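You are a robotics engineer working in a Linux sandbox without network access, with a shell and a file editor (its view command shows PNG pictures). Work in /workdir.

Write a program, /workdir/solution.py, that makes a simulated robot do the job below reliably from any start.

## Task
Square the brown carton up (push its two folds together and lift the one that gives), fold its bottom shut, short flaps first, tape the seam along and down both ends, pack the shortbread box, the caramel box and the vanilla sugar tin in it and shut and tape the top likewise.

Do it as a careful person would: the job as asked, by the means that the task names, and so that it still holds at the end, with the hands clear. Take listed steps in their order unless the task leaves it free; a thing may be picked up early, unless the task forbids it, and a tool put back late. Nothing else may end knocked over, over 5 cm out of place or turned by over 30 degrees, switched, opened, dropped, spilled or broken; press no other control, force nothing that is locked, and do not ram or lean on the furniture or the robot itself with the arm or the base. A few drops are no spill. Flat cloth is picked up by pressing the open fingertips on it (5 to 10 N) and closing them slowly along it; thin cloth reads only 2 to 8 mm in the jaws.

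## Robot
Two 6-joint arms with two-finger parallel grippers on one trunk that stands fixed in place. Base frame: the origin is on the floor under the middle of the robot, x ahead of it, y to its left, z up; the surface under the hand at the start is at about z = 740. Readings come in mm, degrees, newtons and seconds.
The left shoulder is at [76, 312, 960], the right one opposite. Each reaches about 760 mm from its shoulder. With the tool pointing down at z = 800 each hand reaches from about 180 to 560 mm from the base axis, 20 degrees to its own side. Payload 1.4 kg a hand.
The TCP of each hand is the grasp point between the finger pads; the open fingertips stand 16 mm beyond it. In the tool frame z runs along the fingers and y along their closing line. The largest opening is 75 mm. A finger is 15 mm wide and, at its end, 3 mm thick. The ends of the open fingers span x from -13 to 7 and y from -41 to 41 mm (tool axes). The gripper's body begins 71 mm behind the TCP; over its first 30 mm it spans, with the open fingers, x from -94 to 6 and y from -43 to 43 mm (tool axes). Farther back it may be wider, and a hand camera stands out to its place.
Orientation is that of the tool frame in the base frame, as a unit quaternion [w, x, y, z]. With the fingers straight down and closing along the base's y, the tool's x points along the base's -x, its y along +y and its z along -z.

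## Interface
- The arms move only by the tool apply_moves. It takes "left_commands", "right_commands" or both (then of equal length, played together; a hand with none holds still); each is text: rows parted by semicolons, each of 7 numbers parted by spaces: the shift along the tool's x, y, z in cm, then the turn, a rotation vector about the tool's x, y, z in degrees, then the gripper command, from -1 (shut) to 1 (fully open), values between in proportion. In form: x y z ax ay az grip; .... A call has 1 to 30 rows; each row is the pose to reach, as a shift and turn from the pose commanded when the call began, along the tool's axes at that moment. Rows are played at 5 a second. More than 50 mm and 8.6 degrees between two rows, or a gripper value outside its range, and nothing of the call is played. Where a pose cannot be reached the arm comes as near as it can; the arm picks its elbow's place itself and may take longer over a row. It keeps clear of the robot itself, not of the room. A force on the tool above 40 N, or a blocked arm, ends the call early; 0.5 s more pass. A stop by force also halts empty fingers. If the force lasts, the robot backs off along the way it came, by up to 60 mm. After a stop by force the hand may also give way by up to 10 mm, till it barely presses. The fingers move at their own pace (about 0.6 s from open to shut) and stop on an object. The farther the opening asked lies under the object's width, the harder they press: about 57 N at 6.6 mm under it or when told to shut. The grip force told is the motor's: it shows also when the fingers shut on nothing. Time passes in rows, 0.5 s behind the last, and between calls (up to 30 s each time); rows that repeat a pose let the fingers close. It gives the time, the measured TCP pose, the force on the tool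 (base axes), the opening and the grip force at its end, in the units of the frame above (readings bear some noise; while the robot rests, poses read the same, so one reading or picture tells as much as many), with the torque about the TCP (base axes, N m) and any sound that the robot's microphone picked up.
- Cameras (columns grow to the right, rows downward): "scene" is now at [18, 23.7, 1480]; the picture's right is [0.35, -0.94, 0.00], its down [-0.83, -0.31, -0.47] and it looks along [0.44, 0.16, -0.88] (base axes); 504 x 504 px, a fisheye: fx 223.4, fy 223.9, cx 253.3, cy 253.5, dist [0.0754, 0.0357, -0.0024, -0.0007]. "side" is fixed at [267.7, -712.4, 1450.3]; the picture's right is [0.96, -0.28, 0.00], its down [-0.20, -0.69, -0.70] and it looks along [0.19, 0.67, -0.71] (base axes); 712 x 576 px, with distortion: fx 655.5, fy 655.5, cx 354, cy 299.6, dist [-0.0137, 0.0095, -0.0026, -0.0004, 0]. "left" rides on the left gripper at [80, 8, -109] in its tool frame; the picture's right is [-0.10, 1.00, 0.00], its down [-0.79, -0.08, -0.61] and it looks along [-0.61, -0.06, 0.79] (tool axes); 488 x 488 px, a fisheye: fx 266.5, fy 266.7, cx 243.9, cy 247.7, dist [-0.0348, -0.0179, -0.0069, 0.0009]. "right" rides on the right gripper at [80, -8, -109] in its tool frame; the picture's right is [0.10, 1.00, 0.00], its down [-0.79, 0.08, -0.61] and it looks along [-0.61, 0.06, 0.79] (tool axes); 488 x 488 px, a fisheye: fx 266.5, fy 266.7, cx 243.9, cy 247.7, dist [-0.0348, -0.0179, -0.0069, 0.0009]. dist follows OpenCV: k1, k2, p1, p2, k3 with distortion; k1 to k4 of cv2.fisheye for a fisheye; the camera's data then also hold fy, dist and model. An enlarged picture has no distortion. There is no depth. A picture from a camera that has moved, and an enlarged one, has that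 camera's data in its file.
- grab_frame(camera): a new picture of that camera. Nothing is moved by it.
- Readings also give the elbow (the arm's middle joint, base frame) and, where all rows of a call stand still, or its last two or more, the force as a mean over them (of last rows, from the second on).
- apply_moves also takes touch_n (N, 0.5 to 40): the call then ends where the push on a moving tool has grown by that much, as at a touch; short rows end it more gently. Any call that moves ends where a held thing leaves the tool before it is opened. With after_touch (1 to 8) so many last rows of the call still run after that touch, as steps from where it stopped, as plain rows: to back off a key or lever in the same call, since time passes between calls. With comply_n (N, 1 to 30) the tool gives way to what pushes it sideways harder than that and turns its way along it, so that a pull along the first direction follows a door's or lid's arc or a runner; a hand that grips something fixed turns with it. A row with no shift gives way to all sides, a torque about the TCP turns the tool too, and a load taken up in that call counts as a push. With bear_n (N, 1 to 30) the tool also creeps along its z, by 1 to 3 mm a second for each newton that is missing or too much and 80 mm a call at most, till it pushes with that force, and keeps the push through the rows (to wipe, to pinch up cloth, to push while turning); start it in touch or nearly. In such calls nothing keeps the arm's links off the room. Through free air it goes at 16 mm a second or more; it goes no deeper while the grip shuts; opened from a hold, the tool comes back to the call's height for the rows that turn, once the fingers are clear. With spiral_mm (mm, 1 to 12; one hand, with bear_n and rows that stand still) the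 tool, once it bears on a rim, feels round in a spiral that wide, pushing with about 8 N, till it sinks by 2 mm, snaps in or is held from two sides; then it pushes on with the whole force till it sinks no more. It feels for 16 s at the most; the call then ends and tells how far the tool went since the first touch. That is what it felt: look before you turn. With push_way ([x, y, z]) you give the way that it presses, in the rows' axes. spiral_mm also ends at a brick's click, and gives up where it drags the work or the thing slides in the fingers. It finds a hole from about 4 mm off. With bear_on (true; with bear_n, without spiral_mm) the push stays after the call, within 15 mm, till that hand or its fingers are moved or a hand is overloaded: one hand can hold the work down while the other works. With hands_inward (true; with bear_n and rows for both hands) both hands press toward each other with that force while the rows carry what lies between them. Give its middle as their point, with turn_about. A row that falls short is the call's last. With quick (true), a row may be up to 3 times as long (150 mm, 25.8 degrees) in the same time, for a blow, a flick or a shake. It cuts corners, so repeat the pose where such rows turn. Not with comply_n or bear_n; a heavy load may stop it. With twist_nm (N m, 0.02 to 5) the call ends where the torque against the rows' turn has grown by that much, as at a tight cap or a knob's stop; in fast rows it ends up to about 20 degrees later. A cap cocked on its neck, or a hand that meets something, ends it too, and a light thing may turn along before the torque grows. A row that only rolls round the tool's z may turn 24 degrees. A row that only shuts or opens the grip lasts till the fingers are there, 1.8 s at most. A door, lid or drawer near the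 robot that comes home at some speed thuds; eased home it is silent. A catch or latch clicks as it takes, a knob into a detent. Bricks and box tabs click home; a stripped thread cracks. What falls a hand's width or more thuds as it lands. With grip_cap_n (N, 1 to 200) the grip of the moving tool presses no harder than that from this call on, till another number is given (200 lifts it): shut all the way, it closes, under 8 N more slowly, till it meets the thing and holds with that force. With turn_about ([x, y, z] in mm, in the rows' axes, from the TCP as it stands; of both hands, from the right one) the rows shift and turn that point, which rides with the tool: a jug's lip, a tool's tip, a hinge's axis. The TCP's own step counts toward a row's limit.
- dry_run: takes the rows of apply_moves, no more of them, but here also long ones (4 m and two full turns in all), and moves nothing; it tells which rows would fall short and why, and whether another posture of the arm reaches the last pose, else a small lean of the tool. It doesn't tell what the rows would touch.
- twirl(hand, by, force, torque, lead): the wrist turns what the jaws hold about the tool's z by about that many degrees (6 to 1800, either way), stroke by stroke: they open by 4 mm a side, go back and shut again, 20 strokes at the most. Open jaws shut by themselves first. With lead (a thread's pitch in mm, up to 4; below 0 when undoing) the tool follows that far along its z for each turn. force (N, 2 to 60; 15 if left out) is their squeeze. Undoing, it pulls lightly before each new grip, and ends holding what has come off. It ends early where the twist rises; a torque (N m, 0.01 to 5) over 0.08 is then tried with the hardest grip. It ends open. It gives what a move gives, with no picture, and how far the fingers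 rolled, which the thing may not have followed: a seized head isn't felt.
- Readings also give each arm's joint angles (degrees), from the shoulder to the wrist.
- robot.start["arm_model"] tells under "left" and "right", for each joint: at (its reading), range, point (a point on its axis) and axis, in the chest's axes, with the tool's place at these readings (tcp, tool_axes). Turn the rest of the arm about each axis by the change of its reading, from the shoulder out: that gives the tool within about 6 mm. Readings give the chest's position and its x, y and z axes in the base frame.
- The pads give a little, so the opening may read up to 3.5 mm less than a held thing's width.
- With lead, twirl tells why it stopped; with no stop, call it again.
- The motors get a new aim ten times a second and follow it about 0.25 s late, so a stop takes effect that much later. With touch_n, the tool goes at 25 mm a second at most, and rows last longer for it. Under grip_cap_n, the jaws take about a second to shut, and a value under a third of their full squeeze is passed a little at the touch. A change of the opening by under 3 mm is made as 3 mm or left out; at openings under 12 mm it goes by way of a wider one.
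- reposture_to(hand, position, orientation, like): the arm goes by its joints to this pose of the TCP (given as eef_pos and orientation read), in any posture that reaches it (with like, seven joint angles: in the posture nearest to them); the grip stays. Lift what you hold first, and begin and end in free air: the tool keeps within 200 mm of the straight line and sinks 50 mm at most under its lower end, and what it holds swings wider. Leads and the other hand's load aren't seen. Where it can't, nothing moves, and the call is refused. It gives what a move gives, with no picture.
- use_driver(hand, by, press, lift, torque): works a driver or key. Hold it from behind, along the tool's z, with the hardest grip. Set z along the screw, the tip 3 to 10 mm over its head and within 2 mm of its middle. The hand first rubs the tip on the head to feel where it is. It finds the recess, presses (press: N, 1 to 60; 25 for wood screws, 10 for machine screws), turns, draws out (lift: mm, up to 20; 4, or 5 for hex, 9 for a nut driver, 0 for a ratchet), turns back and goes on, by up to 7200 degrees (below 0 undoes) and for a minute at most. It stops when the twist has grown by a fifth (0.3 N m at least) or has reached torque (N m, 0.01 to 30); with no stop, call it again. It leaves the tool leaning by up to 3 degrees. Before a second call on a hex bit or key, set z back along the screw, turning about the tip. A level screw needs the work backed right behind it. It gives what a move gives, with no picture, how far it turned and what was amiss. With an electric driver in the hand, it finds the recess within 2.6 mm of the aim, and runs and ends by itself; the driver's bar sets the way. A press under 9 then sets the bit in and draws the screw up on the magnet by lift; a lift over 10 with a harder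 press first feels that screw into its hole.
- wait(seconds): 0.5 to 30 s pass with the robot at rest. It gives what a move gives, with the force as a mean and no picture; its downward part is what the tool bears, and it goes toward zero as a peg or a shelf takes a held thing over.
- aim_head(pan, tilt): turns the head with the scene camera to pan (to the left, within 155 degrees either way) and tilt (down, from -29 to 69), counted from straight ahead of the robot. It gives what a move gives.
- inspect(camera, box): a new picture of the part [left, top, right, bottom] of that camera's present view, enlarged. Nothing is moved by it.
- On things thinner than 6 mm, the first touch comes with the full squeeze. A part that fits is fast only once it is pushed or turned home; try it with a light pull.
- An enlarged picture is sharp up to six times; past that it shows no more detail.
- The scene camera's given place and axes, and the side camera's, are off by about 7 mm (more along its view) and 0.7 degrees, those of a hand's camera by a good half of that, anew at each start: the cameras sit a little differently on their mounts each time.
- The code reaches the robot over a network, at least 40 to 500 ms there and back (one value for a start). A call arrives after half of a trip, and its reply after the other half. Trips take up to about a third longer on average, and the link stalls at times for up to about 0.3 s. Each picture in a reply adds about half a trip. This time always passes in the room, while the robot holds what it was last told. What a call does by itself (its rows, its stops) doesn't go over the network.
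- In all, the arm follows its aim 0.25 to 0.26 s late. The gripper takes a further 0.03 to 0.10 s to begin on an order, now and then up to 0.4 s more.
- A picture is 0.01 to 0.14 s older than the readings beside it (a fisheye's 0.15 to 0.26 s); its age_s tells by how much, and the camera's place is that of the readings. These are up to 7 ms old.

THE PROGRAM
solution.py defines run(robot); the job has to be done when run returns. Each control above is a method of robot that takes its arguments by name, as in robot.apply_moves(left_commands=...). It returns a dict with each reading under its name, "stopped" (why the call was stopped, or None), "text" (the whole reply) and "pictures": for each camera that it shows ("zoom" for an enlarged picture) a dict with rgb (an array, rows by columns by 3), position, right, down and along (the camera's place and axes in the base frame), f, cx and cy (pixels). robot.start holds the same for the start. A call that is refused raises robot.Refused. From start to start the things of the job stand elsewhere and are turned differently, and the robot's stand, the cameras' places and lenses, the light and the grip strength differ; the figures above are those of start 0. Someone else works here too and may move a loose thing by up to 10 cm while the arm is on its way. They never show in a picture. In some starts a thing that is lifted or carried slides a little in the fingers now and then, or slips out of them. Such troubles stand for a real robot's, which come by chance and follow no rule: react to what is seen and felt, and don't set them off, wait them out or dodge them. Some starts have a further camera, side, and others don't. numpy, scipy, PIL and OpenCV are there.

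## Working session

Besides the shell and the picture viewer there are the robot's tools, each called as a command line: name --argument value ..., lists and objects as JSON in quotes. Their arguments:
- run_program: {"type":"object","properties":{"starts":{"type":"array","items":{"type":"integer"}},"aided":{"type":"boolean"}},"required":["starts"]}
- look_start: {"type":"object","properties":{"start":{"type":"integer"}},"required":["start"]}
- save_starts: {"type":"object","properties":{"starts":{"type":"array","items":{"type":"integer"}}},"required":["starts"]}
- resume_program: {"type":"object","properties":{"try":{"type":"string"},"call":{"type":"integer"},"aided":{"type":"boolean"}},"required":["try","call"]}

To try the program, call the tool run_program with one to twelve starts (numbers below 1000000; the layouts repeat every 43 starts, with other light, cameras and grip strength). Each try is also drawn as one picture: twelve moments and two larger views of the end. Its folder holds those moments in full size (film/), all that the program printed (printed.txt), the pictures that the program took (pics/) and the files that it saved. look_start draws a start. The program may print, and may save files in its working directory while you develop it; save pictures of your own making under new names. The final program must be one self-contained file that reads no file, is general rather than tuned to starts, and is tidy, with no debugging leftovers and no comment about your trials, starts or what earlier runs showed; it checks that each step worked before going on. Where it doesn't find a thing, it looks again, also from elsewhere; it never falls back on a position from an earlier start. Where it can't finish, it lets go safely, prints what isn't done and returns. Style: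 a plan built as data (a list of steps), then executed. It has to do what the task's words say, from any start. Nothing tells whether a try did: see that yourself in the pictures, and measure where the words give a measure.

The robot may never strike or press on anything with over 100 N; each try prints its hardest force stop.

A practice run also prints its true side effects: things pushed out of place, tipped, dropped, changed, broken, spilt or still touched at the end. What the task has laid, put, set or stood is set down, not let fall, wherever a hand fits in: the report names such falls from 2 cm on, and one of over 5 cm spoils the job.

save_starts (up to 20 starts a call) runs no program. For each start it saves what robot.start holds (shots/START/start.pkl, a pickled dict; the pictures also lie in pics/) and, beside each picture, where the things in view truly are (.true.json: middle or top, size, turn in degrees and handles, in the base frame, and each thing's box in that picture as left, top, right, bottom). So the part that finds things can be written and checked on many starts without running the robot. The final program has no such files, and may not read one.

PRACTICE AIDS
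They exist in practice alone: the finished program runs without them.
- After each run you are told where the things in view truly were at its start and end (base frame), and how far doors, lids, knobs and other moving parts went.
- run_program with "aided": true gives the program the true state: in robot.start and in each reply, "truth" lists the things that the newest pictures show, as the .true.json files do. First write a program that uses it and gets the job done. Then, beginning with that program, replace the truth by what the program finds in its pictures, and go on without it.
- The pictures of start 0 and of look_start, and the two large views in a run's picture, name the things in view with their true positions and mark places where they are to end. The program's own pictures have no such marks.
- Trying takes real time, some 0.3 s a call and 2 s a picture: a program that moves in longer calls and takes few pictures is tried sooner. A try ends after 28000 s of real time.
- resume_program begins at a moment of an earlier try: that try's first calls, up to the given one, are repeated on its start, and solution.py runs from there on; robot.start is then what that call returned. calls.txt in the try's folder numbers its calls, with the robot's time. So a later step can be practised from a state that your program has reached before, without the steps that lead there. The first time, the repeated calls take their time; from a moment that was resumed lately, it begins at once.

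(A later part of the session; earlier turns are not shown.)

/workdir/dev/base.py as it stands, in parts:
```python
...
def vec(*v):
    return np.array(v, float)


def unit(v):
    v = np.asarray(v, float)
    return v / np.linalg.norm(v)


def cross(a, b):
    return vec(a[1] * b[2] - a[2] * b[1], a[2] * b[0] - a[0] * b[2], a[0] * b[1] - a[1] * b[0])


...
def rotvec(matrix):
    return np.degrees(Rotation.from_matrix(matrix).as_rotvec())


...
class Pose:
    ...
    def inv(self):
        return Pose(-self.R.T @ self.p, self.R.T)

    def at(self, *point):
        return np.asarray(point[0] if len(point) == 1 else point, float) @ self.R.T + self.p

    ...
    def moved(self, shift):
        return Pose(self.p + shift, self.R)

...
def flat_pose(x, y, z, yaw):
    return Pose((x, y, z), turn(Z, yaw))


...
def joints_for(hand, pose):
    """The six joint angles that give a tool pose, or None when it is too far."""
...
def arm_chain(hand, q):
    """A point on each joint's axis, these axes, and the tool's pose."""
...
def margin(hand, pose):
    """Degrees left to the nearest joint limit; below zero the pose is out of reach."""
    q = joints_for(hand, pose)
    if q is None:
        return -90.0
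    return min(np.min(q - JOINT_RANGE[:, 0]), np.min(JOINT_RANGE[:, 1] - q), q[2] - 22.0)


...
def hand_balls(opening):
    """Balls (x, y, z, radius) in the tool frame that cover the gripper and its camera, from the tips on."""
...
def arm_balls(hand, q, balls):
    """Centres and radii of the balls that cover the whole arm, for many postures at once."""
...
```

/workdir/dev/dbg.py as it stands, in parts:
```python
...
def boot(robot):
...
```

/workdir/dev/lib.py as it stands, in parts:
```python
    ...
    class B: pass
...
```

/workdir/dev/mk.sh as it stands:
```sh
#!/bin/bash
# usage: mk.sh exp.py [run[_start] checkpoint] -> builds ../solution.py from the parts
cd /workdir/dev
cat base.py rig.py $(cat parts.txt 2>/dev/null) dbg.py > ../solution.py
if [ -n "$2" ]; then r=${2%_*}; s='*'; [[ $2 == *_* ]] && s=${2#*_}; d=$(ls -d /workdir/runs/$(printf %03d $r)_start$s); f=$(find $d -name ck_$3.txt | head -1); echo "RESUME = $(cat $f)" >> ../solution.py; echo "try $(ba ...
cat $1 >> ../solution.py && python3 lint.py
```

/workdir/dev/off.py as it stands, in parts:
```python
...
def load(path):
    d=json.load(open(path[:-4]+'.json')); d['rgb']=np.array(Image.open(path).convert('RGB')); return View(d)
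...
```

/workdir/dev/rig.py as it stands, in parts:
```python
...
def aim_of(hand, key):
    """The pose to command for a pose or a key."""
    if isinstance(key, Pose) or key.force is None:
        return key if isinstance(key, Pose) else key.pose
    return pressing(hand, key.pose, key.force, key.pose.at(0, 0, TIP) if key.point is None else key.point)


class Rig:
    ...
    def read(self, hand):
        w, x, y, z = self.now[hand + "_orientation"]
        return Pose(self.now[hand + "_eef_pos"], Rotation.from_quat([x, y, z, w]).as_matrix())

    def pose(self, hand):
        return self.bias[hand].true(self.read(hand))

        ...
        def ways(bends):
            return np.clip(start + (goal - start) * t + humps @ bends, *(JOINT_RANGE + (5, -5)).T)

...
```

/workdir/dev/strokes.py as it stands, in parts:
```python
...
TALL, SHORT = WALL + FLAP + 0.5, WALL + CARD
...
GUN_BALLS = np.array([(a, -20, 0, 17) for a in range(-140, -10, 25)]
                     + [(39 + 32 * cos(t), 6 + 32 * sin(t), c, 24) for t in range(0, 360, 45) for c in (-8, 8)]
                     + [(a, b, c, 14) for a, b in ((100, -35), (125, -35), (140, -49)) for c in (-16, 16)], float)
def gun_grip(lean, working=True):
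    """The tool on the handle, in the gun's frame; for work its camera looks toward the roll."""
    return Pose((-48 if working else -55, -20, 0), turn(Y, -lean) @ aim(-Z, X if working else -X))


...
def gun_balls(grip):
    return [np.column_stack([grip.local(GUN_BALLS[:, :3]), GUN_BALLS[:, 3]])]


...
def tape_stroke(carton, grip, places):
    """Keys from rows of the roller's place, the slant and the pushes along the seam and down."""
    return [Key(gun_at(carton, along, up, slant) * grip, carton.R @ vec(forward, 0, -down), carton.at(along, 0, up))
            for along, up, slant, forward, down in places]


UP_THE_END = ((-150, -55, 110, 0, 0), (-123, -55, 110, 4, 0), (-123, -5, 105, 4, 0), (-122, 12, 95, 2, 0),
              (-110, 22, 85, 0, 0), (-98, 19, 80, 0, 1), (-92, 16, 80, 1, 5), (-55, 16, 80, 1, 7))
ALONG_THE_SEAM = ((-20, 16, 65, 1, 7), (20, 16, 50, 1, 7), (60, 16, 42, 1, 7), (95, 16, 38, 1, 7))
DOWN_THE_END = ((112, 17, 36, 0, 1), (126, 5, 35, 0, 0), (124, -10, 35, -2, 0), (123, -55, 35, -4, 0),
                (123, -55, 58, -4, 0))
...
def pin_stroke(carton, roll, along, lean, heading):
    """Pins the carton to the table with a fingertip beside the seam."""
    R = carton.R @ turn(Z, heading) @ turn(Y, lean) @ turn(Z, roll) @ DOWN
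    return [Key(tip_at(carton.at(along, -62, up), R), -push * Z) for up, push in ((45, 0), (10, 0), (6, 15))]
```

```bash
cd /workdir/dev; cat see.py things.py; cat lib.py; cat sheet.py; cat pr.sh; cat lint.py
```

```text
# ---------------------------------------------------------------- fitting shapes to pictures

def outline(corner, u, v, pitch=6.0):
    """Points along a rectangle's rim, each with its direction."""
    return np.vstack([line(corner, corner + u, pitch), line(corner + v, corner + u + v, pitch),
                      line(corner, corner + v, pitch), line(corner + u, corner + u + v, pitch)])


def line(a, b, pitch=6.0):
    a, b = vec(*a), vec(*b)
    n = max(2, int(np.linalg.norm(b - a) / pitch))
    return np.hstack([a + (np.arange(n)[:, None] + 0.5) / n * (b - a), np.tile(unit(b - a), (n, 1))])


def ring(centre, radius, pitch=5.0):
    t = np.arange(0, 2 * math.pi, pitch / radius)
    spokes = np.column_stack([np.cos(t), np.sin(t), 0 * t])
    return np.hstack([vec(*centre) + radius * spokes, np.cross(Z, spokes)])


def block(half, centre=(0, 0, 0)):
    """The six faces of a box, each as a corner and two sides."""
    sides = np.diag(2.0 * vec(*half))
    low = vec(*centre) - half
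    return [(low + far * sides[i], sides[i - 1], sides[i - 2]) for i in range(3) for far in (0, 1)]


def unhidden(points, eye, panels):
    """Which points an eye sees past opaque rectangles."""
    seen = np.ones(len(points), bool)
    for corner, u, v in panels:
        normal = unit(np.cross(u, v))
        own, far = (points - corner) @ normal, (eye - corner) @ normal
        hit = points + (eye - points) * (own / (own - far + 1e-9))[:, None] - corner
        a, b = hit @ u / (u @ u), hit @ v / (v @ v)
        seen &= ~((own * far < 0) & (np.abs(own) > 0.5) & (a > 0) & (a < 1) & (b > 0) & (b < 1))
    return seen


class Shape:
    """Edges to look for and the panels that may hide them, in the thing's own frame."""

    def __init__(self, panels=(), wire=None):
        self.panels = list(panels)
        wire = np.vstack([outline(*panel) for panel in self.panels]) if wire is None else wire
        self.wire = wire[np.unique(np.round(wire[:, :3] / 2), axis=0, return_index=True)[1]]

    def seen_from(self, eye):
        return self.wire[unhidden(self.wire[:, :3], eye, self.panels)]


def placed(panels, frame):
    return [(frame.at(corner), frame.R @ u, frame.R @ v) for corner, u, v in panels]


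class Edges:
    """How clearly a picture shows an edge of each direction at each pixel, from 0 to 1."""

    BINS = 16

    def __init__(self, view):
        self.view = view
        r, g, b = cv2.split(np.log(view.rgb.astype(np.float32) + 10))
        layers = [cv2.GaussianBlur((r + g + b) / 3, (0, 0), 0.9)]
        layers += [cv2.GaussianBlur(c, (0, 0), 1.2) for c in (1.5 * (r - g), 0.8 * (g - b))]
        du, dv = (np.stack([cv2.Sobel(c, cv2.CV_32F, *d) for c in layers]) for d in ((1, 0), (0, 1)))
        along = [np.linalg.norm(du * math.cos(t) + dv * math.sin(t), axis=0)
                 for t in np.arange(self.BINS) * math.pi / self.BINS]
        grain = np.median(along[0])
        self.sharp = []
        for k in range(self.BINS):
            edge = np.maximum(along[k - self.BINS // 2] - along[k] - 0.5 * grain, 0)
            edge = np.maximum(edge - 0.7 * cv2.GaussianBlur(edge, (0, 0), 3), 0)
            self.sharp.append(edge / (edge + 2.5 * grain))
        self.maps = {0: np.array(self.sharp)}

    def spread(self, pixels):
        if pixels not in self.maps:
            disc = cv2.getStructuringElement(cv2.MORPH_ELLIPSE, (2 * pixels + 1,) * 2)
            self.maps[pixels] = np.array([cv2.GaussianBlur(cv2.dilate(cv2.blur(m, (2, 2)), disc), (0, 0), pixels / 2)
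                                          for m in self.sharp])
        return self.maps[pixels]

    def at(self, points, directions, slack=0.0):
        """The mean strength of the edges at those points that can be seen, or within a slack of them."""
        view = self.view
        uv = view.project(points)
        d = view.project(points + directions) - uv
        bins = np.round(np.arctan2(d[..., 1], d[..., 0]) * self.BINS / math.pi) % self.BINS
        pixels = int(round(slack * view.f[0] / np.linalg.norm(points.reshape(-1, 3).mean(0) - view.pose.p)))
        strength = ndimage.map_coordinates(self.spread(pixels), [bins, uv[..., 1], uv[..., 0]], order=int(pixels < 2))
        clear = ndimage.map_coordinates(view.clear, [uv[..., 1], uv[..., 0]], order=0)
        return np.sum(strength * clear, -1) / np.maximum(np.sum(clear, -1), 0.4 * clear.shape[-1] + 1e-9)

    def score(self, wire, frames, slack=0.0):
        """The same for a wire that is put at each row of x, y, z and yaw."""
        scores = []
        for part in np.array_split(frames, 1 + len(frames) * len(wire) // 300000):
            R = Rotation.from_rotvec(np.radians(part[:, 3:]) * Z).as_matrix().transpose(0, 2, 1)
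            scores.append(self.at(wire[:, :3] @ R + part[:, None, :3], wire[:, 3:] @ R, slack))
        return np.concatenate(scores)


def lattice(shift, shift_step, swing, swing_step):
    steps = [np.arange(-int(span / step + 0.5), int(span / step + 0.5) + 1) * step
             for span, step in ((shift, shift_step), (shift, shift_step), (0, 1), (swing, swing_step))]
    return np.stack(np.meshgrid(*steps), -1).reshape(-1, 4)


def fit(edges, shape, guess, shift, swing, step=6.0):
    """The level pose near a guess at which a shape's edges match a picture best, and how well."""
    def wire_at(row):
        return shape.seen_from(flat_pose(*row).local(edges.view.pose.p))

    per_mm = math.degrees(1 / np.percentile(np.linalg.norm(shape.wire[:, :2], axis=1), 80))
    rows = vec(*guess.p, guess.yaw) + lattice(shift, step, swing, step * per_mm)
    wire = wire_at(vec(*guess.p, guess.yaw))
    scores = edges.score(wire[::1 + len(wire) // 90], rows, 0.6 * step)
    results = []
    while len(results) < 6 and scores.max() > 0:
        row = rows[scores.argmax()]
        scores[np.max(np.abs(rows - row) / (1, 1, 1, per_mm), axis=1) < 2.1 * step] = 0
        for fine in (step / 2, step / 4, 0.6):
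            near = row + lattice(2 * fine, fine, 2 * fine * per_mm, fine * per_mm)
            found = edges.score(wire_at(row), near, 0.6 * fine * (fine > 2))
            row = near[found.argmax()]
        results.append((found.max(), flat_pose(*row)))
    return max(results, key=lambda result: result[0], default=(0.0, guess))


# ---------------------------------------------------------------- the things

BOARD_TOP = TABLE + 9.0
GOODS = {"shortbread box": (vec(130, 55, 40), (220, 25, 0.2)),
         "caramel box": (vec(100, 50, 35), (46, 10, 0.48)),
         "vanilla sugar tin": (vec(85, 55, 38), (148, 45, 0.15))}
RED = (342, 28, 0.36)
GOODS_BOARD, GUN_BOARD = vec(165, 300, 9), vec(350, 190, 9)
LEAFLET_WIDTH, LEAFLET_HEIGHT = 424.0, 305.0
FLAT_CARTON = Shape(wire=np.vstack(
    [line((x, a, 10), (x, b, 10)) for x in (-126, 126) for a, b in ((-185, 35), (39, 186))]
    + [line((-126, y, 5), (126, y, 5)) for y in (-185, 186)]
    + [line((x, y, 10), (x + 75, y, 10), 4) for x in (-126, 51) for y in (35, 39)]))
GUN_LEVEL = BOARD_TOP + 29.0
GUN_HUB, GUN_ROLLER, GUN_HANDLE = vec(38.5, 6, 24), vec(143, -52, 0), block((63, 9, 16), (-85, -20, 0))
GUN_ROLL = np.vstack([ring(GUN_HUB, 37.5), ring(GUN_HUB, 54)])
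GUN = Shape(GUN_HANDLE, np.vstack([GUN_ROLL, ring(GUN_ROLLER + 27 * Z, 11, 2), Shape(GUN_HANDLE).wire[::2]]))


def coloured(rgb, colour):
    """Which pixels have a colour, given as its hue, the hue's tolerance and the least saturation."""
    hue, saturation, value = cv2.split(cv2.cvtColor(rgb.astype(np.float32) / 255, cv2.COLOR_RGB2HSV))
    return (np.abs(wrap(hue - colour[0])) < colour[1]) & (saturation > colour[2]) & (value > 0.12)


def spot(view, colour, z):
    """The middle, taken at a height, of the patch of a colour that stands out most."""
    points = level_grid((200, 750), (-780, 520), z, 3.0)
    mask = coloured(view.sample(points), colour).astype(np.float32)
    patches = cv2.GaussianBlur(mask, (0, 0), 3)
    peak = (cv2.GaussianBlur(mask, (0, 0), 6) - 1.5 * cv2.GaussianBlur(mask, (0, 0), 25)).argmax()
    labels = ndimage.label(patches >= min(0.35, patches.flat[peak]))[0]
    return points[labels == labels.flat[peak]].mean(0)


def table_edge(view):
    """How near to the robot the table's top is seen to reach."""
    points = level_grid((160, 350), (-500, 300), TABLE, 2.0)
    shade = ndimage.gaussian_filter(np.log(view.sample(points)[..., 0] + 10.0), (1, 6))
    rise = np.percentile(shade[6:] - shade[:-6], 30, axis=1)
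    return points[np.nonzero(rise > min(0.12, 0.6 * rise.max()))[0].max(), 0, 0] + 2.0


def find_leaflet(edges):
    def sheet(lean):
        return Shape([(vec(0, -LEAFLET_WIDTH / 2, 0), LEAFLET_WIDTH * Y, turn(Y, lean) @ Z * LEAFLET_HEIGHT)])

    return max((fit(edges, sheet(lean), flat_pose(650, -150, TABLE + 2, 0), 200, 25, 12) + (lean,)
                for lean in range(24, 42, 3)), key=lambda result: result[0])


def true_grip(edges, tool, grip):
    """The grip that the hand has on the gun, which may have slid along its handle and turned between the pads."""
    def gun(slide, dip, swing):
        return tool * grip.inv() * Pose(slide * X).turned(Y, dip, grip.p).turned(Z, swing, grip.p)

    best = np.zeros(3)
    for step, reach in ((3.0, 6), (1.0, 3), (0.4, 2)):
        rows = best + step * vec(1, 0.8, 0.6) * list(product(range(-reach, reach + 1), repeat=3))
        poses = [gun(*row) for row in rows]
        scores = edges.at(np.array([pose.at(GUN_ROLL[:, :3]) for pose in poses]),
                          np.array([GUN_ROLL[:, 3:] @ pose.R.T for pose in poses]), 0.6 * step)
        best = rows[scores.argmax()]
    return scores.max(), gun(*best).inv() * tool
from off import *
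import time
DEBUG={}
for f in ['rig.py']+open('/workdir/dev/parts.txt').read().split(): exec(compile(open('/workdir/dev/'+f).read(),f,'exec'))
def calibrated(s):
    D=data(s); x,p,R=pickle.load(open('/workdir/dev/cache/cal%d.pkl'%s,'rb')); fix=Pose(p,R); D['bias']={'left':Bias('left',x[:20]),'right':Bias('right',x[20:40])}
    def V(d): v=View(d); v.pose=fix*v.pose; return v
    D['scene']=V(D['scene']); D['survey']=[V(v) for v in D['survey']]; D['close']={k:V(v) for k,v in D['close'].items()}
    H=[]
    for h,d,p,R in D['hands']: v=View(d); v.pose=D['bias'][h].camera(Pose(p,R),v.pose); H.append((h,v))
    D['hands']=H; return D
def gunT(D):
    g=D['truth']['red tape gun']; c=vec(*g['centre']); h=vec(*g['handles'][0])-c
    return flat_pose(*c, math.degrees(math.atan2(-h[1],-h[0]))-10.4)
def cartonT(D):
    c=D['truth']['carton']; return flat_pose(c['centre'][0], c['centre'][1], 740, wrap(c['yaw'] + 90, 180))
def draw(v,shape,P,im=None,c=(0,255,0)):
    im=im or Image.fromarray(v.rgb); d=ImageDraw.Draw(im)
    for u in v.project(P.at(shape.seen_from(P.local(v.pose.p))[:,:3])): d.point(tuple(u+.5),fill=c)
    return im
def worlds():
    W=pickle.load(open('/workdir/dev/cache/worlds.pkl','rb'))
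    for w in W.values(): w['boxes']={k:(Pose(p,R),h) for k,(p,R,h) in w['boxes'].items()}; w['gun']=Pose(*w['gun']); w['flat']=Pose(*w['flat'])
    return W
def planner(w):
    class B: pass
    b=B(); b.boxes=dict(w['boxes']); b.boxes['gun']=(w['gun'],vec(155,62,29)); b.edge=w['edge']; return Planner(b)
def ckjob(run,name):
    import base64,io,zlib
    R=eval(open(glob.glob('/workdir/runs/%s/**/ck_%s.txt'%(run,name),recursive=True)[0]).read()); G=globals()
    class U(pickle.Unpickler):
        def persistent_load(self,n): return G[n]
    return U(io.BytesIO(zlib.decompress(base64.b64decode(R['data'])))).load()[2]
def nominal(hand):
    d=pickle.load(open('/workdir/shots/0/start.pkl','rb')); w,x,y,z=d[hand+'_orientation']
    return Pose(d[hand+'_eef_pos'],Rotation.from_quat([x,y,z,w]).as_matrix()).inv()*View(d['pictures'][hand]).pose
def truepic(job,n,k):
    f=glob.glob(rundir(n)+'/pics/%03d_*.png'%k)[0]; v=load(f); cam=f.split('_')[-1][:-4]
    if cam in HANDS:
        read=v.pose*nominal(cam).inv(); v.pose=job.rig.bias[cam].camera(read,v.pose); v.tool=job.rig.bias[cam].true(read)
    else: v.pose=job.rig.head_fix*v.pose
    return v
#!/usr/bin/env python3
"""sheet.py [run|last] [first] [count] [cols] [width] : contact sheet of a run's pictures -> /tmp/a.png ; prints printed.txt with -p"""
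import sys,glob,os
from PIL import Image, ImageDraw
a=sys.argv[1:]
run=sorted(glob.glob('/workdir/runs/*'),key=lambda p:int(os.path.basename(p).split('_')[0]))[-1] if not a or a[0]=='last' else glob.glob('/workdir/runs/%03d_start%s'%(int(a[0].split('_')[0]),(a[0].split('_')+['*'])[1]))[0]
files=[f for f in sorted(glob.glob(run+'/pics/*.png')) if not os.path.basename(f).startswith('000_')]
files=[f for f in files if not os.environ.get('Z') or 'zoom' in f]
sel=a[1] if len(a)>1 else ':'
if ':' in sel:
    lo,hi=sel.split(':'); files=files[int(lo) if lo else None:int(hi) if hi else None]
else:
    files=[f for n in sel.split(',') for f in files if int(os.path.basename(f).split('_')[0])==int(n)]
cols=int(a[2]) if len(a)>2 else 3
w=int(a[3]) if len(a)>3 else 520
ims=[Image.open(f).convert('RGB') for f in files]
h=max(int(w*i.height/i.width) for i in ims)
W=Image.new('RGB',(w*min(cols,len(ims)),h*((len(ims)+cols-1)//cols)))
for k,(f,i) in enumerate(zip(files,ims)):
    i=i.resize((w,int(w*i.height/i.width)),Image.LANCZOS); ImageDraw.Draw(i).text((3,3),os.path.basename(f),fill=(255,255,0))
    W.paste(i,(w*(k%cols),h*(k//cols)))
W.save('/tmp/a.png'); print(run,len(ims),W.size)
#!/bin/bash
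d=$(ls -d /workdir/runs/* | sort -t/ -k4 -n | tail -1)
[ -n "$1" ] && d=$(ls -d /workdir/runs/$(printf %03d $1)_*)
echo $d; cat $d/printed.txt
import sys,runpy,ast,builtins
src=open('/workdir/solution.py').read(); G=runpy.run_path('/workdir/solution.py'); tree=ast.parse(src)
bound=set(G)|set(dir(builtins))|{'RESUME'}
for f in tree.body:
    if isinstance(f,(ast.FunctionDef,ast.ClassDef)):
      for g in ([f] if isinstance(f,ast.FunctionDef) else [m for m in f.body if isinstance(m,ast.FunctionDef)]):
        loc={n.id for n in ast.walk(g) if isinstance(n,ast.Name) and not isinstance(n.ctx,ast.Load)}|{n.arg for n in ast.walk(g) if isinstance(n,ast.arg)}|{n.name for n in ast.walk(g) if isinstance(n,(ast.FunctionDef,ast.ClassDef,ast.ExceptHandler))}|{(a.asname or a.name) for n in ast.walk(g) if isinstance(n,(ast.Import,ast.ImportFrom)) for a in n.names}
        for n in ast.walk(g):
            if isinstance(n,ast.Name) and n.id not in loc|bound: print('UNDEFINED',g.name,n.id,n.lineno)
attrs={n.attr for n in ast.walk(tree) if isinstance(n,ast.Attribute) and not isinstance(n.ctx,ast.Load)}|{n.name for n in ast.walk(tree) if isinstance(n,ast.FunctionDef)}
for n in ast.walk(tree):
    if isinstance(n,ast.Attribute) and n.attr not in attrs and ((isinstance(n.value,ast.Name) and n.value.id in('rig','bench','job','b','planner')) or (isinstance(n.value,ast.Attribute) and n.value.attr in('rig','bench','planner'))) and n.attr not in('__dict__','getvalue'): print('NO ATTR',n.attr,n.lineno)
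print('built')
```

```bash
cd /workdir/runs; ls | tail -15; cat 081_start0/printed.txt | cut -c1-220; tail -30 081_start0/calls.txt | cut -c1-200
```

```text
067_start0
068_start0
069_start0
070_start0
071_start0
072_start0
073_start0
074_start0
075_start0
076_start0
077_start0
078_start0
079_start0
080_start0
081_start0
  see carton (418 -158 111) sc 0.41 k0 
  plan taping ('4', (15, (60, 0), (225, 92, 48, -25)))
  see carton (419 -158 111) sc 0.41 k0 
  see carton (419 -158 111) sc 0.38 k0 err (2.1 -0.5 0.4)
 <held> c(1 79 -50) y-69 t90 bb=90 fb=90 lb=90 rb=90 lw=90 
up 4
 <> c(1 79 -50) y-69 t90 bb=90 fb=90 lb=90 rb=90 lw=90 
dc(1 -1 -2) rot(-0 0 -0) droller(1 -2 -2)
ck begun 214
along 8
 <> c(1 79 -50) y-69 t90 bb=90 fb=90 lb=90 rb=90 lw=90 
dc(2 -2 -2) rot(0 -1 -0) droller(2 -3 1)
   ! 221 left hand out of reach, approached as far as the arm can: row 22 (row 22: the arm would meet the other arm; short by 13.0 mm and 2
   ! 222 left hand out of reach, approached as far as the arm can: row 2 (row 2: the arm would meet the other arm; short by 10.0 mm and 0.0
ck pinned 222
   ! 225 right hand out of reach, approached as far as the arm can: row 1 (row 1: the arm would meet the other arm; short by 4.0 mm and 3.0
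down 0 []
 <> c(0 78 -50) y-70 t90 bb=90 fb=90 lb=90 rb=90 lw=90 
dc(1 -3 -1) rot(0 -1 0) droller(1 -3 2)
   ! 230 right hand out of reach, approached as far as the arm can: row 2 (row 2: the arm would meet the other arm; short by 12.0 mm and 2.
[]
 <> c(2 79 -50) y-70 t90 bb=90 fb=90 lb=90 rb=90 lw=90 
202 544.0 s apply_moves
203 546.9 s apply_moves
204 549.3 s apply_moves
205 550.7 s apply_moves
206 550.8 s grab_frame
207 551.9 s wait
208 552.0 s grab_frame
209 559.0 s apply_moves
210 565.7 s apply_moves
211 568.1 s apply_moves
212 568.2 s grab_frame
213 573.5 s apply_moves
214 580.9 s apply_moves
215 586.1 s wait
216 586.2 s grab_frame
217 593.1 s apply_moves
218 599.8 s apply_moves
219 600.6 s apply_moves
220 600.7 s grab_frame
221 608.0 s apply_moves
222 609.1 s apply_moves
223 614.1 s wait
224 614.2 s grab_frame
225 615.4 s apply_moves
226 618.0 s apply_moves
227 618.1 s grab_frame
228 618.3 s grab_frame
229 618.4 s inspect
230 619.5 s apply_moves
231 619.6 s inspect
```

```bash
cd /workdir/dev; cat > e.py <<'EOF'
def dry(rig, ways):
    cmd={h+'_commands':'; '.join("%.3f %.3f %.3f %.3f %.3f %.3f %.3f" % (*(s.p / 10), *rotvec(s.R), rig.jaw[h]) for s in (rig.told[h].inv()*rig.bias[h].read(p) for p in w)) for h,w in ways.items()}
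    return rig.robot.dry_run(**cmd)
def run(robot):
    import pickle,time
    job=boot(robot); rig,b,P=job.rig,job.bench,job.planner
    C=b.carton; rng=np.random.default_rng(1); out=[]
    n=0
    while n<160:
        Cc=flat_pose(C.p[0]+rng.uniform(-30,30),C.p[1]+rng.uniform(-30,30),740+rng.choice([TALL,SHORT]),rng.uniform(105,125))
        R=aim_of('right',tape_stroke(Cc,gun_grip(rng.choice([5,15,25])),(ALONG_THE_SEAM[-1:]+DOWN_THE_END))[rng.integers(6)])
        L=aim_of('left',pin_stroke(Cc,rng.choice([315,225,270,180]),rng.uniform(40,95),rng.uniform(40,75),rng.uniform(-45,0))[-1])
        d=unit(vec(rng.uniform(-.2,.6),rng.uniform(0,1),rng.uniform(0,1)))
        way=[L.moved(k*d) for k in (150,100,*range(70,-60,-10))]
        way=[w for w in way if margin('left',w)>2]
        if len(way)<12 or margin('right',R)<2: continue
        n+=1
        try: r=dry(rig,{'left':[rig.sent['left']]+way,'right':[R]*(len(way)+1)})
        except robot.Refused as e: print('ref',str(e)[:200]); continue
        if n<3: print(r['text'][:900]); print(list(r))
        out.append((joints_for('right',rig.bias['right'].read(R)),[joints_for('left',rig.bias['left'].read(w)) for w in way],r['text']))
    pickle.dump(out,open('dry.pkl','wb'))
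EOF
./mk.sh e.py 81 begun
```

```text
try 081_start0 call 214
built
```

resume_program --try "081_start0" --call 214 --aided true

```text
start 0: the program ran to its end; ended at 600 s after 160 calls; force stops 0; side effects: parcel gun is still touched; picture: runs/082_start0/film.png
truly, at the start (base frame, mm): brown carton middle [430.0, -99.0, 742.0], turned -92.0 degrees; shortbread box middle [607.0, 149.0, 769.0], turned 58.0 degrees; brown carton inside top [385.0, -97.0, 818.0], turned -92.0 degrees; caramel box middle [517.0, 203.0, 766.0], turned 62.0 degrees; vanilla sugar tin middle [431.0, 266.0, 768.0], turned 66.0 degrees; brown carton front bottom flap middle [341.0, -95.0, 742.0], turned to 0.0 degrees (shut 90.0, open 0.0); brown carton left bottom flap middle [346.0, -60.0, 748.0], turned to 0.0 degrees (shut 90.0, open 0.0); brown carton back bottom flap middle [334.0, -245.0, 751.0], turned to 0.0 degrees (shut 90.0, open 0.0); brown carton left wall middle [431.0, -64.0, 748.0], turned to 2.0 degrees (shut 90.0, open 0.0); brown carton right bottom flap middle [337.0, -280.0, 744.0], turned to -0.0 degrees (shut 90.0, open 0.0); brown carton back wall middle [423.0, -249.0, 751.0], turned to 178.0 degrees (shut 90.0, open 0.0); brown carton right wall middle [421.0, -284.0, 744.0], turned to 2.0 degrees (shut 90.0, open 0.0); brown carton left top flap middle [516.0, -67.0, 748.0], turned to 0.0 degrees (shut 90.0, open 0.0); brown carton front top flap middle [518.0, -103.0, 742.0], turned to 0.0 degrees (shut 90.0, open 0.0); brown carton back top flap middle [512.0, -252.0, 751.0], turned to 0.0 degrees (shut 90.0, open 0.0); brown carton right top flap middle [506.0, -287.0, 744.0], turned to -0.0 degrees (shut 90.0, open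 0.0)
truly, at the end (base frame, mm): brown carton middle [344.0, -184.0, 866.0], turned -70.0 degrees; shortbread box middle [607.0, 149.0, 769.0], turned 58.0 degrees; brown carton inside top [416.0, -157.0, 911.0], turned -70.0 degrees; caramel box middle [517.0, 203.0, 766.0], turned 62.0 degrees; vanilla sugar tin middle [431.0, 266.0, 768.0], turned 66.0 degrees; red tape gun middle [448.0, -230.0, 1078.0], turned -73.0 degrees; brown carton right bottom flap middle [442.0, -226.0, 913.0], turned to 90.0 degrees (shut 90.0, open 0.0); brown carton back bottom flap middle [452.0, -143.0, 917.0], turned to 90.3 degrees (shut 90.0, open 0.0); brown carton front bottom flap middle [380.0, -171.0, 917.0], turned to 90.1 degrees (shut 90.0, open 0.0); brown carton left bottom flap middle [390.0, -88.0, 913.0], turned to 90.0 degrees (shut 90.0, open 0.0); brown carton right wall middle [455.0, -262.0, 866.0], turned to 90.0 degrees (shut 90.0, open 0.0); brown carton back wall middle [488.0, -130.0, 866.0], turned to 90.0 degrees (shut 90.0, open 0.0); brown carton left wall middle [377.0, -52.0, 866.0], turned to 90.0 degrees (shut 90.0, open 0.0); brown carton right top flap middle [455.0, -262.0, 782.0], turned to 0.0 degrees (shut 90.0, open 0.0); brown carton back top flap middle [487.0, -130.0, 778.0], turned to 0.7 degrees (shut 90.0, open 0.0); brown carton front top flap middle [345.0, -184.0, 778.0], turned to 1.6 degrees (shut 90.0, open 0.0)
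truly, parts that move: brown carton front bottom flap turns from 90 (shut) to 0 (open) degrees: 0 at the start, 0 to 90.3 on the way, 90.1 at the end; brown carton left bottom flap turns from 90 (shut) to 0 (open) degrees: 0 at the start, 0 to 90.1 on the way, 90 at the end; brown carton back bottom flap turns from 90 (shut) to 0 (open) degrees: 0 at the start, 0 to 90.3 on the way, 90.3 at the end; brown carton left wall turns from 90 (shut) to 0 (open) degrees: 2 at the start, 2 to 90 on the way, 90 at the end; brown carton right bottom flap turns from 90 (shut) to 0 (open) degrees: -0 at the start, -0 to 90.1 on the way, 90 at the end; brown carton back wall turns from 90 (shut) to 0 (open) degrees: 178 at the start, 90 to 178 on the way, 90 at the end; brown carton right wall turns from 90 (shut) to 0 (open) degrees: 2 at the start, 2 to 90 on the way, 90 at the end; brown carton left top flap turns from 90 (shut) to 0 (open) degrees: 0 at the start, 0 to 0 on the way, -0 at the end
every row is in reach
['stopped', 'text', 'every row is in reach', 'truth', 'pictures']
left hand would fall short: row 16 (row 16: the arm would meet the other arm; short by 9.0 mm and 0.0 degrees; another posture of the arm reaches the last pose)
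['stopped', 'text', 'left hand would fall short', 'truth', 'pictures']
```

```bash
cd /workdir/dev; f=$(find ../runs/082_start0 -name dry.pkl); echo $f; cp $f cache/dry.pkl; python3 - <<'EOF'
import pickle
D=pickle.load(open('cache/dry.pkl','rb'))
print(len(D))
for d in D[:14]: print(d[2][:420])
EOF
```

```text
../runs/082_start0/dry.pkl
160
every row is in reach
left hand would fall short: row 16 (row 16: the arm would meet the other arm; short by 9.0 mm and 0.0 degrees; another posture of the arm reaches the last pose)
left hand would fall short: row 2, 3, 4, 5, 6, 7, 8, 9, 10, 11, 12, 13, 14 (row 2: the arm would meet the other arm; short by 62.0 mm and 6.0 degrees; another posture of the arm reaches the last pose)
every row is in reach
every row is in reach
every row is in reach
left hand would fall short: row 5, 6, 7, 8, 9, 10, 11, 12, 13, 14, 15, 16 (row 5: the arm would meet the other arm; short by 5.0 mm and 0.0 degrees; another posture of the arm reaches the last pose)
left hand would fall short: row 15, 16 (row 15: the arm would meet the other arm; short by 12.0 mm and 0.0 degrees; another posture of the arm reaches the last pose)
every row is in reach
left hand would fall short: row 4, 5, 6, 7, 8, 9, 10, 11, 12, 13, 14, 15, 16 (row 4: the arm would meet the other arm; short by 17.0 mm and 0.0 degrees; another posture of the arm reaches the last pose)
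every row is in reach
left hand would fall short: row 9, 10, 11, 12, 13, 14, 15, 16 (row 9: the arm would meet the other arm; short by 6.0 mm and 0.0 degrees; another posture of the arm reaches the last pose)
every row is in reach
left hand would fall short: row 7, 8, 9, 10, 11, 12, 13, 14, 15, 16 (row 7: the arm would meet the other arm; short by 4.0 mm and 0.0 degrees; another posture of the arm reaches the last pose)
```

```bash
cd /workdir/dev; cat > t.py <<'EOF'
from lib import *
D=pickle.load(open('cache/dry.pkl','rb'))
S=[]
for qr,qls,t in D:
    m=re.search(r'left hand would fall short: row ([\d, ]+)\(row \d+: ([^;]*)',t)
    if 'right hand' in t: continue
    if m and 'other arm' not in m.group(2): print(m.group(2)); continue
    rows=[int(x) for x in m.group(1).split(',')] if m else []
    first=rows[0]-2 if rows else 99
    for k,q in enumerate(qls):
        if k<=first+0: S.append((qr,q,k>=first, abs(k-first+.5)<1))
print(len(S),sum(s[2] for s in S))
def ballgap(qr,ql):
    a=arm_balls('left',ql,hand_balls(0)); b=arm_balls('right',qr,hand_balls(22))
    d=np.linalg.norm(a[0][0][:,None]-b[0][0][None],axis=-1)-a[1][:,None]-b[1][None]
    return d.min(),np.unravel_index(d.argmin(),d.shape)
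def pts(h,q):
    P,A,T=arm_chain(h,q); return [P[1],P[2],P[3],P[4],T.at(-44,0,-71),T.at(0,0,0)]
def segd(a,b,c,d):
    t=np.linspace(0,1,25)[:,None]; return np.linalg.norm((a+t*(b-a))[:,None]-(c+t*(d-c))[None],axis=-1).min()
for qr,ql,lab,near in S:
    if near:
        L,R=pts('left',ql),pts('right',qr)
        M=np.array([[segd(L[i],L[i+1],R[j],R[j+1]) for j in range(5)] for i in range(5)])
        g,ix=ballgap(qr,ql)
        if lab: print('gap %.0f'%g,ix[0],ix[1],'| seg %.0f'%M.min(),*np.unravel_index(M.argmin(),M.shape))
print('max gap coll',sorted(ballgap(s[0],s[1])[0] for s in S if s[2])[-5:], 'min gap free',sorted(ballgap(s[0],s[1])[0] for s in S if not s[2])[:5])
EOF
python3 t.py
```

```text
1733 100
gap -5 32 1 | seg 46 1 4
gap -50 27 36 | seg 95 0 2
gap 23 31 12 | seg 115 1 3
gap 27 32 1 | seg 81 1 4
gap 7 28 13 | seg 105 0 3
gap -5 33 13 | seg 69 3 4
gap 7 28 36 | seg 89 2 4
gap -14 27 36 | seg 95 2 4
gap -3 32 13 | seg 64 2 4
gap 4 28 13 | seg 87 1 4
gap -22 17 2 | seg 27 3 4
gap 2 28 18 | seg 90 1 3
gap -5 32 12 | seg 82 2 4
gap 18 28 12 | seg 80 1 4
gap -6 33 1 | seg 51 1 4
gap 21 28 12 | seg 119 1 4
gap 5 34 0 | seg 69 1 4
gap 18 28 12 | seg 119 0 3
gap 17 28 36 | seg 108 1 3
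gap 6 35 0 | seg 59 2 4
gap -3 27 36 | seg 64 1 4
gap 8 35 0 | seg 60 2 4
gap -3 33 1 | seg 50 1 4
gap 4 27 18 | seg 100 0 3
gap 8 30 13 | seg 79 1 4
gap -8 33 1 | seg 49 1 4
gap -9 30 13 | seg 62 1 4
gap 30 30 13 | seg 105 1 4
gap -1 27 36 | seg 128 0 3
gap -9 32 13 | seg 66 2 4
gap 3 34 0 | seg 64 2 4
gap 17 31 12 | seg 112 1 3
gap 42 29 13 | seg 101 1 4
gap -40 27 36 | seg 76 0 3
gap 24 28 12 | seg 122 1 3
gap 9 28 12 | seg 89 1 4
gap -10 32 12 | seg 82 1 4
gap 5 34 0 | seg 66 1 4
gap 18 28 12 | seg 118 1 4
gap -12 28 19 | seg 70 1 3
gap -18 27 36 | seg 124 0 2
gap 40 29 13 | seg 105 1 4
gap 18 30 13 | seg 77 1 4
gap 9 28 12 | seg 77 1 4
gap 36 28 12 | seg 121 1 4
gap 8 32 1 | seg 59 1 4
gap 24 27 36 | seg 110 1 3
gap 1 32 13 | seg 63 2 4
gap 14 28 13 | seg 108 1 3
gap 23 30 12 | seg 115 1 4
gap 8 28 36 | seg 86 1 4
gap 36 29 13 | seg 108 1 4
gap 6 34 1 | seg 64 2 4
gap 4 32 4 | seg 74 1 4
gap 27 30 13 | seg 103 1 4
gap 6 28 13 | seg 81 1 4
gap 2 32 0 | seg 71 1 4
gap 22 29 12 | seg 112 1 4
gap 0 30 13 | seg 57 1 4
gap 6 32 12 | seg 83 1 4
gap 16 28 36 | seg 108 1 3
gap 6 27 36 | seg 101 1 4
gap 4 32 12 | seg 63 1 4
gap 12 28 12 | seg 112 0 3
gap -4 33 13 | seg 59 2 4
gap 8 27 36 | seg 131 1 3
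gap -1 32 13 | seg 60 2 4
gap 0 32 4 | seg 70 1 4
gap -1 27 36 | seg 71 1 4
gap 11 28 12 | seg 96 1 4
gap 6 32 1 | seg 57 1 4
gap 29 29 12 | seg 90 1 4
gap 22 30 12 | seg 128 1 4
gap 1 30 36 | seg 73 3 4
gap 12 30 13 | seg 72 1 4
gap 13 28 13 | seg 85 1 4
gap 27 30 12 | seg 103 1 4
gap 17 28 12 | seg 112 1 4
gap -21 28 12 | seg 71 1 4
gap -8 30 13 | seg 63 1 4
gap 32 28 12 | seg 111 1 4
gap 19 30 13 | seg 85 1 4
gap 15 32 0 | seg 72 1 4
gap 10 28 36 | seg 95 1 4
gap 6 31 13 | seg 76 1 4
gap -5 33 1 | seg 50 1 4
gap 13 31 13 | seg 91 1 3
gap -6 27 36 | seg 110 1 3
gap 5 28 13 | seg 74 1 4
gap 6 34 0 | seg 64 1 4
gap 29 32 1 | seg 79 1 4
gap 7 28 13 | seg 59 1 4
gap 22 28 12 | seg 86 1 4
gap 15 27 18 | seg 107 0 3
gap 24 30 13 | seg 89 1 4
gap 4 27 36 | seg 86 1 4
gap 0 27 36 | seg 85 1 4
gap 10 28 36 | seg 102 1 3
gap -4 33 1 | seg 55 1 4
gap -2 32 13 | seg 64 2 4
max gap coll [np.float64(31.881478733371097), np.float64(36.37737975610656), np.float64(36.41729001810535), np.float64(40.003583511157444), np.float64(42.171849909336856)] min gap free [np.float64(-30.239545172028524), np.float64(-16.401387978328057), np.float64(-14.936199407786074), np.float64(-14.855723290112234), np.float64(-13.990577901026516)]
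```

```bash
cd /workdir/dev; cat > t.py <<'EOF'
from lib import *
D=pickle.load(open('cache/dry.pkl','rb'))
S=[]
for qr,qls,t in D:
    m=re.search(r'left hand would fall short: row ([\d, ]+)\(row \d+: ([^;]*)',t)
    if 'right hand' in t: continue
    rows=[int(x) for x in m.group(1).split(',')] if m else []
    first=rows[0]-2 if rows else 99
    for k,q in enumerate(qls):
        if k<=first and (k>=first-3 or k==len(qls)-1): S.append((qr,q,k>=first))
lab=np.array([s[2] for s in S]); print(len(S),lab.sum())
def fr(h,q):
    P,A,T=arm_chain(h,q); return P[1],P[2],P[3],P[4],T,A[1]
L=[fr('left',s[1]) for s in S]; R=[fr('right',s[0]) for s in S]
t=np.linspace(0,1,14)[:,None]
def chain(F,x):
    sh,el,wr,sw=(np.array([f[i] for f in F]) for i in range(4)); Tp=np.array([f[4].p for f in F]); TR=np.array([f[4].R for f in F])
    ax=np.array([f[5] for f in F]); u=(wr-el)/np.linalg.norm(wr-el,axis=1)[:,None]; n=np.cross(u,ax)
    segs=[(sh,el,x[0]),(el+n*x[5]+u*x[7],wr+n*x[6],x[1]),(wr,sw,x[2]),(sw,Tp+TR@vec(x[8],0,x[9]),x[3]),(Tp+TR@vec(x[8],0,x[9]),Tp+TR@vec(x[10],0,x[11]),x[4])]
    return np.concatenate([a[:,None]+t[None]*(b-a)[:,None] for a,b,r in segs],1),np.repeat([s[2] for s in segs],14)
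def gap(x):
    a,ra=chain(L,x); b,rb=chain(R,x)
    d=np.sqrt(np.maximum((a*a).sum(-1)[:,:,None]+(b*b).sum(-1)[:,None]-2*a@b.transpose(0,2,1),0))
    return (d-ra[:,None]-rb[None]).reshape(len(a),-1).min(1)
def cost(x):
    g=gap(x); return np.logaddexp(0,np.where(lab,g,-g)/3).sum()
x=vec(50,50,50,55,25,0,0,0,-44,-71,0,0)
r=optimize.minimize(cost,x,method='L-BFGS-B',options=dict(eps=0.3,maxiter=60))
print(r.x.round(),r.fun); g=gap(r.x); print(np.sort(g[lab])[-8:].round(),np.sort(g[~lab])[:8].round())
EOF
time python3 t.py
```

```text
408 100
[ 47.  71.  70.  18.  -5.  31.  84. -14. -87. -75.   9.   5.] 200.55599455873016
[10. 11. 11. 13. 15. 15. 16. 18.] [-21. -19. -15. -14. -12. -10.  -9.  -9.]
real	0m15.752s
user	0m17.619s
sys	0m1.866s
```

```bash
cd /workdir/dev; cat > t.py <<'EOF'
from lib import *
def balls(h,poses,op): return arm_balls(h,[joints_for(h,p) for p in poses],hand_balls(op))
def gap(a,b):
    A=a[0].reshape(-1,3); B=b[0].reshape(-1,3)
    return (np.linalg.norm(A[:,None]-B[None],axis=-1)-np.tile(a[1],len(a[0]))[:,None]-np.tile(b[1],len(b[0]))[None]).min()
for H in (TALL,SHORT):
 for x,y in ((418,-158),(430,-200),(400,-230),(460,-180)):
  for head in (105,112,120,128):
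    C=flat_pose(x,y,740+H,head); res=[]
    for lean in (5,15,25,35):
        g=gun_grip(lean); keys=tape_stroke(C,g,UP_THE_END+ALONG_THE_SEAM+DOWN_THE_END)
        m=min(margin('right',k.pose) for k in keys)
        if m<5: continue
        ks=tape_stroke(C,g,DOWN_THE_END); ps=[aim_of('right',k) for k in ks]
        R=balls('right',ps,22); G=(np.array([k.pose.at(gun_balls(g)[0][:,:3]) for k in ks]),GUN_BALLS[:,3])
        for how in product((315,270,225,180,135),(92,60,20),(35,48,60,72),(-70,-55,-40,-25,-10)):
            k=pin_stroke(C,*how)[-1]; ml=margin('left',k.pose)
            if ml<5 or margin('left',aim_of('left',k))<1: continue
            L=balls('left',[k.pose],0)
            gg=gap(L,G)
            if gg<10: continue
            res.append((round(gap(balls('left',[aim_of('left',k)],0),R)),round(gg),round(m),round(ml),lean,how))
    print(H,x,y,head,sorted(res)[-1:])
EOF
time python3 t.py
```

```text
176.5 418 -158 105 []
176.5 418 -158 112 []
176.5 418 -158 120 [(67, 26, 31, 10, 5, (315, 92, 72, -55))]
176.5 418 -158 128 [(97, 34, 26, 17, 5, (270, 92, 72, -55))]
176.5 430 -200 105 []
176.5 430 -200 112 []
176.5 430 -200 120 [(74, 32, 26, 23, 5, (225, 92, 72, -40))]
176.5 430 -200 128 [(104, 33, 20, 19, 5, (225, 92, 72, -55))]
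176.5 400 -230 105 []
176.5 400 -230 112 [(55, 21, 25, 20, 5, (270, 92, 72, -40))]
176.5 400 -230 120 [(90, 34, 21, 17, 5, (270, 92, 72, -55))]
176.5 400 -230 128 [(116, 33, 19, 22, 15, (225, 92, 72, -55))]
176.5 460 -180 105 []
176.5 460 -180 112 []
176.5 460 -180 120 [(58, 27, 31, 20, 5, (270, 92, 72, -40))]
176.5 460 -180 128 [(96, 34, 25, 17, 5, (270, 92, 72, -55))]
104.0 418 -158 105 [(14, 13, 26, 32, 5, (225, 92, 60, -25))]
104.0 418 -158 112 [(44, 30, 22, 17, 5, (180, 92, 72, -40))]
104.0 418 -158 120 [(71, 32, 15, 21, 5, (225, 92, 72, -40))]
104.0 418 -158 128 [(102, 33, 9, 18, 5, (225, 92, 72, -55))]
104.0 430 -200 105 []
104.0 430 -200 112 [(50, 24, 17, 19, 5, (180, 92, 72, -40))]
104.0 430 -200 120 [(78, 33, 10, 16, 5, (180, 92, 72, -55))]
104.0 430 -200 128 [(107, 33, 19, 19, 15, (225, 92, 72, -55))]
104.0 400 -230 105 []
104.0 400 -230 112 [(65, 32, 12, 21, 5, (225, 92, 72, -40))]
104.0 400 -230 120 [(99, 34, 6, 17, 5, (270, 92, 72, -55))]
104.0 400 -230 128 [(121, 33, 12, 22, 15, (225, 92, 72, -55))]
104.0 460 -180 105 []
104.0 460 -180 112 [(20, 12, 20, 31, 5, (225, 92, 48, -25))]
104.0 460 -180 120 [(70, 32, 13, 21, 5, (225, 92, 72, -40))]
104.0 460 -180 128 [(101, 33, 6, 18, 5, (225, 92, 72, -55))]
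real	0m20.206s
user	0m19.:00s
sys	0m0.099s
```

```bash
cd /workdir/dev; ls old; grep -n "def clamp" -A32 old/job*.py | head -90; cat off.py mkworld.py; cat calib.py | head -60
```

```text
base.py
cal1.py
cal2.py
cal3.py
cal4.py
cal5.py
cal6.py
calib.py
col.py
dbg.py
e2.py
kin.py
ov.py
plan_flappinch.py
rig.py
see.py
strokes_flappinch.py
t1.py
t10.py
t11.py
t12.py
t13.py
t2.py
t3.py
t4.py
t5.py
t6.py
t7.py
t8.py
t9.py
import json,glob,os,sys
from base import *
from PIL import Image, ImageDraw
np.set_printoptions(precision=1,suppress=True,linewidth=200)
def rundir(n): return glob.glob('/workdir/runs/%03d_*'%n)[0]
def load(path):
    d=json.load(open(path[:-4]+'.json')); d['rgb']=np.array(Image.open(path).convert('RGB')); return View(d)
def pic(n,k,cam='*'): return load(glob.glob(rundir(n)+'/pics/%03d_%s.png'%(k,cam))[0])
def rect(v,frame,xs,ys,scale=2,grid=20):
    """rectify on frame's xy plane; image right=+x, down=+y"""
    gx,gy=np.meshgrid(np.arange(xs[0],xs[1],1/scale),np.arange(ys[0],ys[1],1/scale))
    im=Image.fromarray(v.sample(frame.at(np.stack([gx,gy,0*gx],-1))))
    d=ImageDraw.Draw(im,'RGBA')
    if grid:
        for x in range(int(math.ceil(xs[0]/grid))*grid,int(xs[1]),grid):
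            d.line([((x-xs[0])*scale,0),((x-xs[0])*scale,im.height)],fill=(0,255,255,160 if x==0 else 60)); d.text(((x-xs[0])*scale+2,0),str(x),fill=(255,255,0))
        for y in range(int(math.ceil(ys[0]/grid))*grid,int(ys[1]),grid):
            d.line([(0,(y-ys[0])*scale),(im.width,(y-ys[0])*scale)],fill=(0,255,255,160 if y==0 else 60)); d.text((0,(y-ys[0])*scale+1),str(y),fill=(255,255,0))
    return im
def sheet(ims,cols=3,out='/tmp/a.png'):
    ims=[Image.fromarray(i) if isinstance(i,np.ndarray) else i for i in ims]
    w=max(i.width for i in ims); h=max(i.height for i in ims)
    W=Image.new('RGB',(w*min(cols,len(ims)),h*((len(ims)+cols-1)//cols)))
    for k,i in enumerate(ims): W.paste(i,(w*(k%cols),h*(k//cols)))
    W.save(out)
import pickle
STARTS=[0,1,2,4,5,6,7,9,13,14,16]
def data(s): return pickle.load(open('/workdir/runs/054_start%d/cal.pkl'%s,'rb'))
from lib import *
from multiprocessing import Pool
def one(s):
    D=calibrated(s); v=D['scene']; T=D['truth']; sc,L,lean=find_leaflet(Edges(v))
    B={}
    B['leaflet']=(L*Pose(R=turn(Y,lean))*Pose((20,0,LEAFLET_HEIGHT/2)),vec(22,LEAFLET_WIDTH/2,LEAFLET_HEIGHT/2))
    for n in GOODS: B[n]=(flat_pose(*T[n]['centre'],T[n]['yaw']),GOODS[n][0]/2)
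    c=T['caramel box']; B['goods board']=(flat_pose(*c['centre'][:2],744.5,c['yaw']),GOODS_BOARD/2)
    c=T['tape board']; B['gun board']=(flat_pose(*c['centre'][:2],744.5,c['yaw']+90),GUN_BOARD/2)
    return s,dict(edge=table_edge(v),boxes={k:(p.p,p.R,h) for k,(p,h) in B.items()},gun=(gunT(D).p,gunT(D).R),flat=(cartonT(D).p,cartonT(D).R))
if __name__=='__main__': pickle.dump(dict(Pool(2).map(one,STARTS)),open('cache/worlds.pkl','wb'))


# ---------------------------------------------------------------- calibration

MAP_PITCH, MAP_LEVEL = 1.5, TABLE + 4.0
FINGER_ENDS = np.array([(4.6, -39.0, TIP), (4.6, 39.0, TIP)])


def weight_torques(q):
    """What the arm's own weight asks of the three pitch joints (N m)."""
    upper, fore, hand = q[1], q[1] + q[2] - 90, q[1] + q[2] + q[3] - 90
    wrist = cos(hand) * (1.0 + 0.9 * sin(q[4]))
    elbow = wrist + 5.2 * cos(fore) + 1.3 * sin(fore)
    return vec(0, elbow + 8.5 * sin(upper), elbow, wrist, 0, 0)


class Bias:
    """How an arm and its camera truly lie, compared with what the motors tell.

    The values, in units of their spread, are the joints' offsets, their sag, the mount's tilt,
    the error left at the pose where the readings were zeroed, and the camera's shift and turn.
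    """

    USUAL = np.r_[0, -0.6, 1.6, 0, 0, 0, 0.075, -0.18, 0.5, 0.3, -0.6, 1.5, 0, -1, np.zeros(6)]
    SPREAD = np.r_[0.6, 0.7, 0.6, 2.2, 1.6, 2.4, 0.03, 0.08, 0.2, 0.25, 0.4, 2, 2, 2, 2.5, 2.5, 5, 0.35, 0.35, 0.35]

    def __init__(self, hand, values=np.zeros(20)):
        self.hand, self.values = hand, values
        self.offsets, sag, tilt, rest, shift, swing = np.split(self.USUAL + self.SPREAD * values, (6, 9, 11, 14, 17))
        self.sag = np.r_[0, sag, 0, 0]
        self.mount = Pose(shift, from_rotvec(swing))
        self.base = Pose(R=from_rotvec((SIGN[hand] * tilt[0], tilt[1], 0)))
        zeroed = Pose((400, SIGN[hand] * 325, 800), DOWN)
        self.base = self.base.moved(zeroed.p + rest - self.true(zeroed).p)

    def error(self, q):
        return self.offsets + self.sag * weight_torques(q)

    def true(self, read):
        q = joints_for(self.hand, read)
        return read if q is None else self.base * tool_at(self.hand, q + self.error(q))

    def read(self, true):
        q = joints_for(self.hand, self.base.inv() * true)
        if q is None:
            return true
        return tool_at(self.hand, np.clip(q - self.error(q - self.error(q)), *JOINT_RANGE.T))

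    def camera(self, read, told):
        return self.true(read) * read.inv() * told * self.mount


def texture(rgb):
    grey = np.log(rgb.astype(np.float32).mean(2) + 8)
    return cv2.GaussianBlur(grey, (0, 0), 1.0) - cv2.GaussianBlur(grey, (0, 0), 8)


def past_the_hand(view, points):
    """Which points a hand camera sees beside its own gripper."""
    uv = view.project(points) - view.cgrep: old/job*.py: No such file or directory
```

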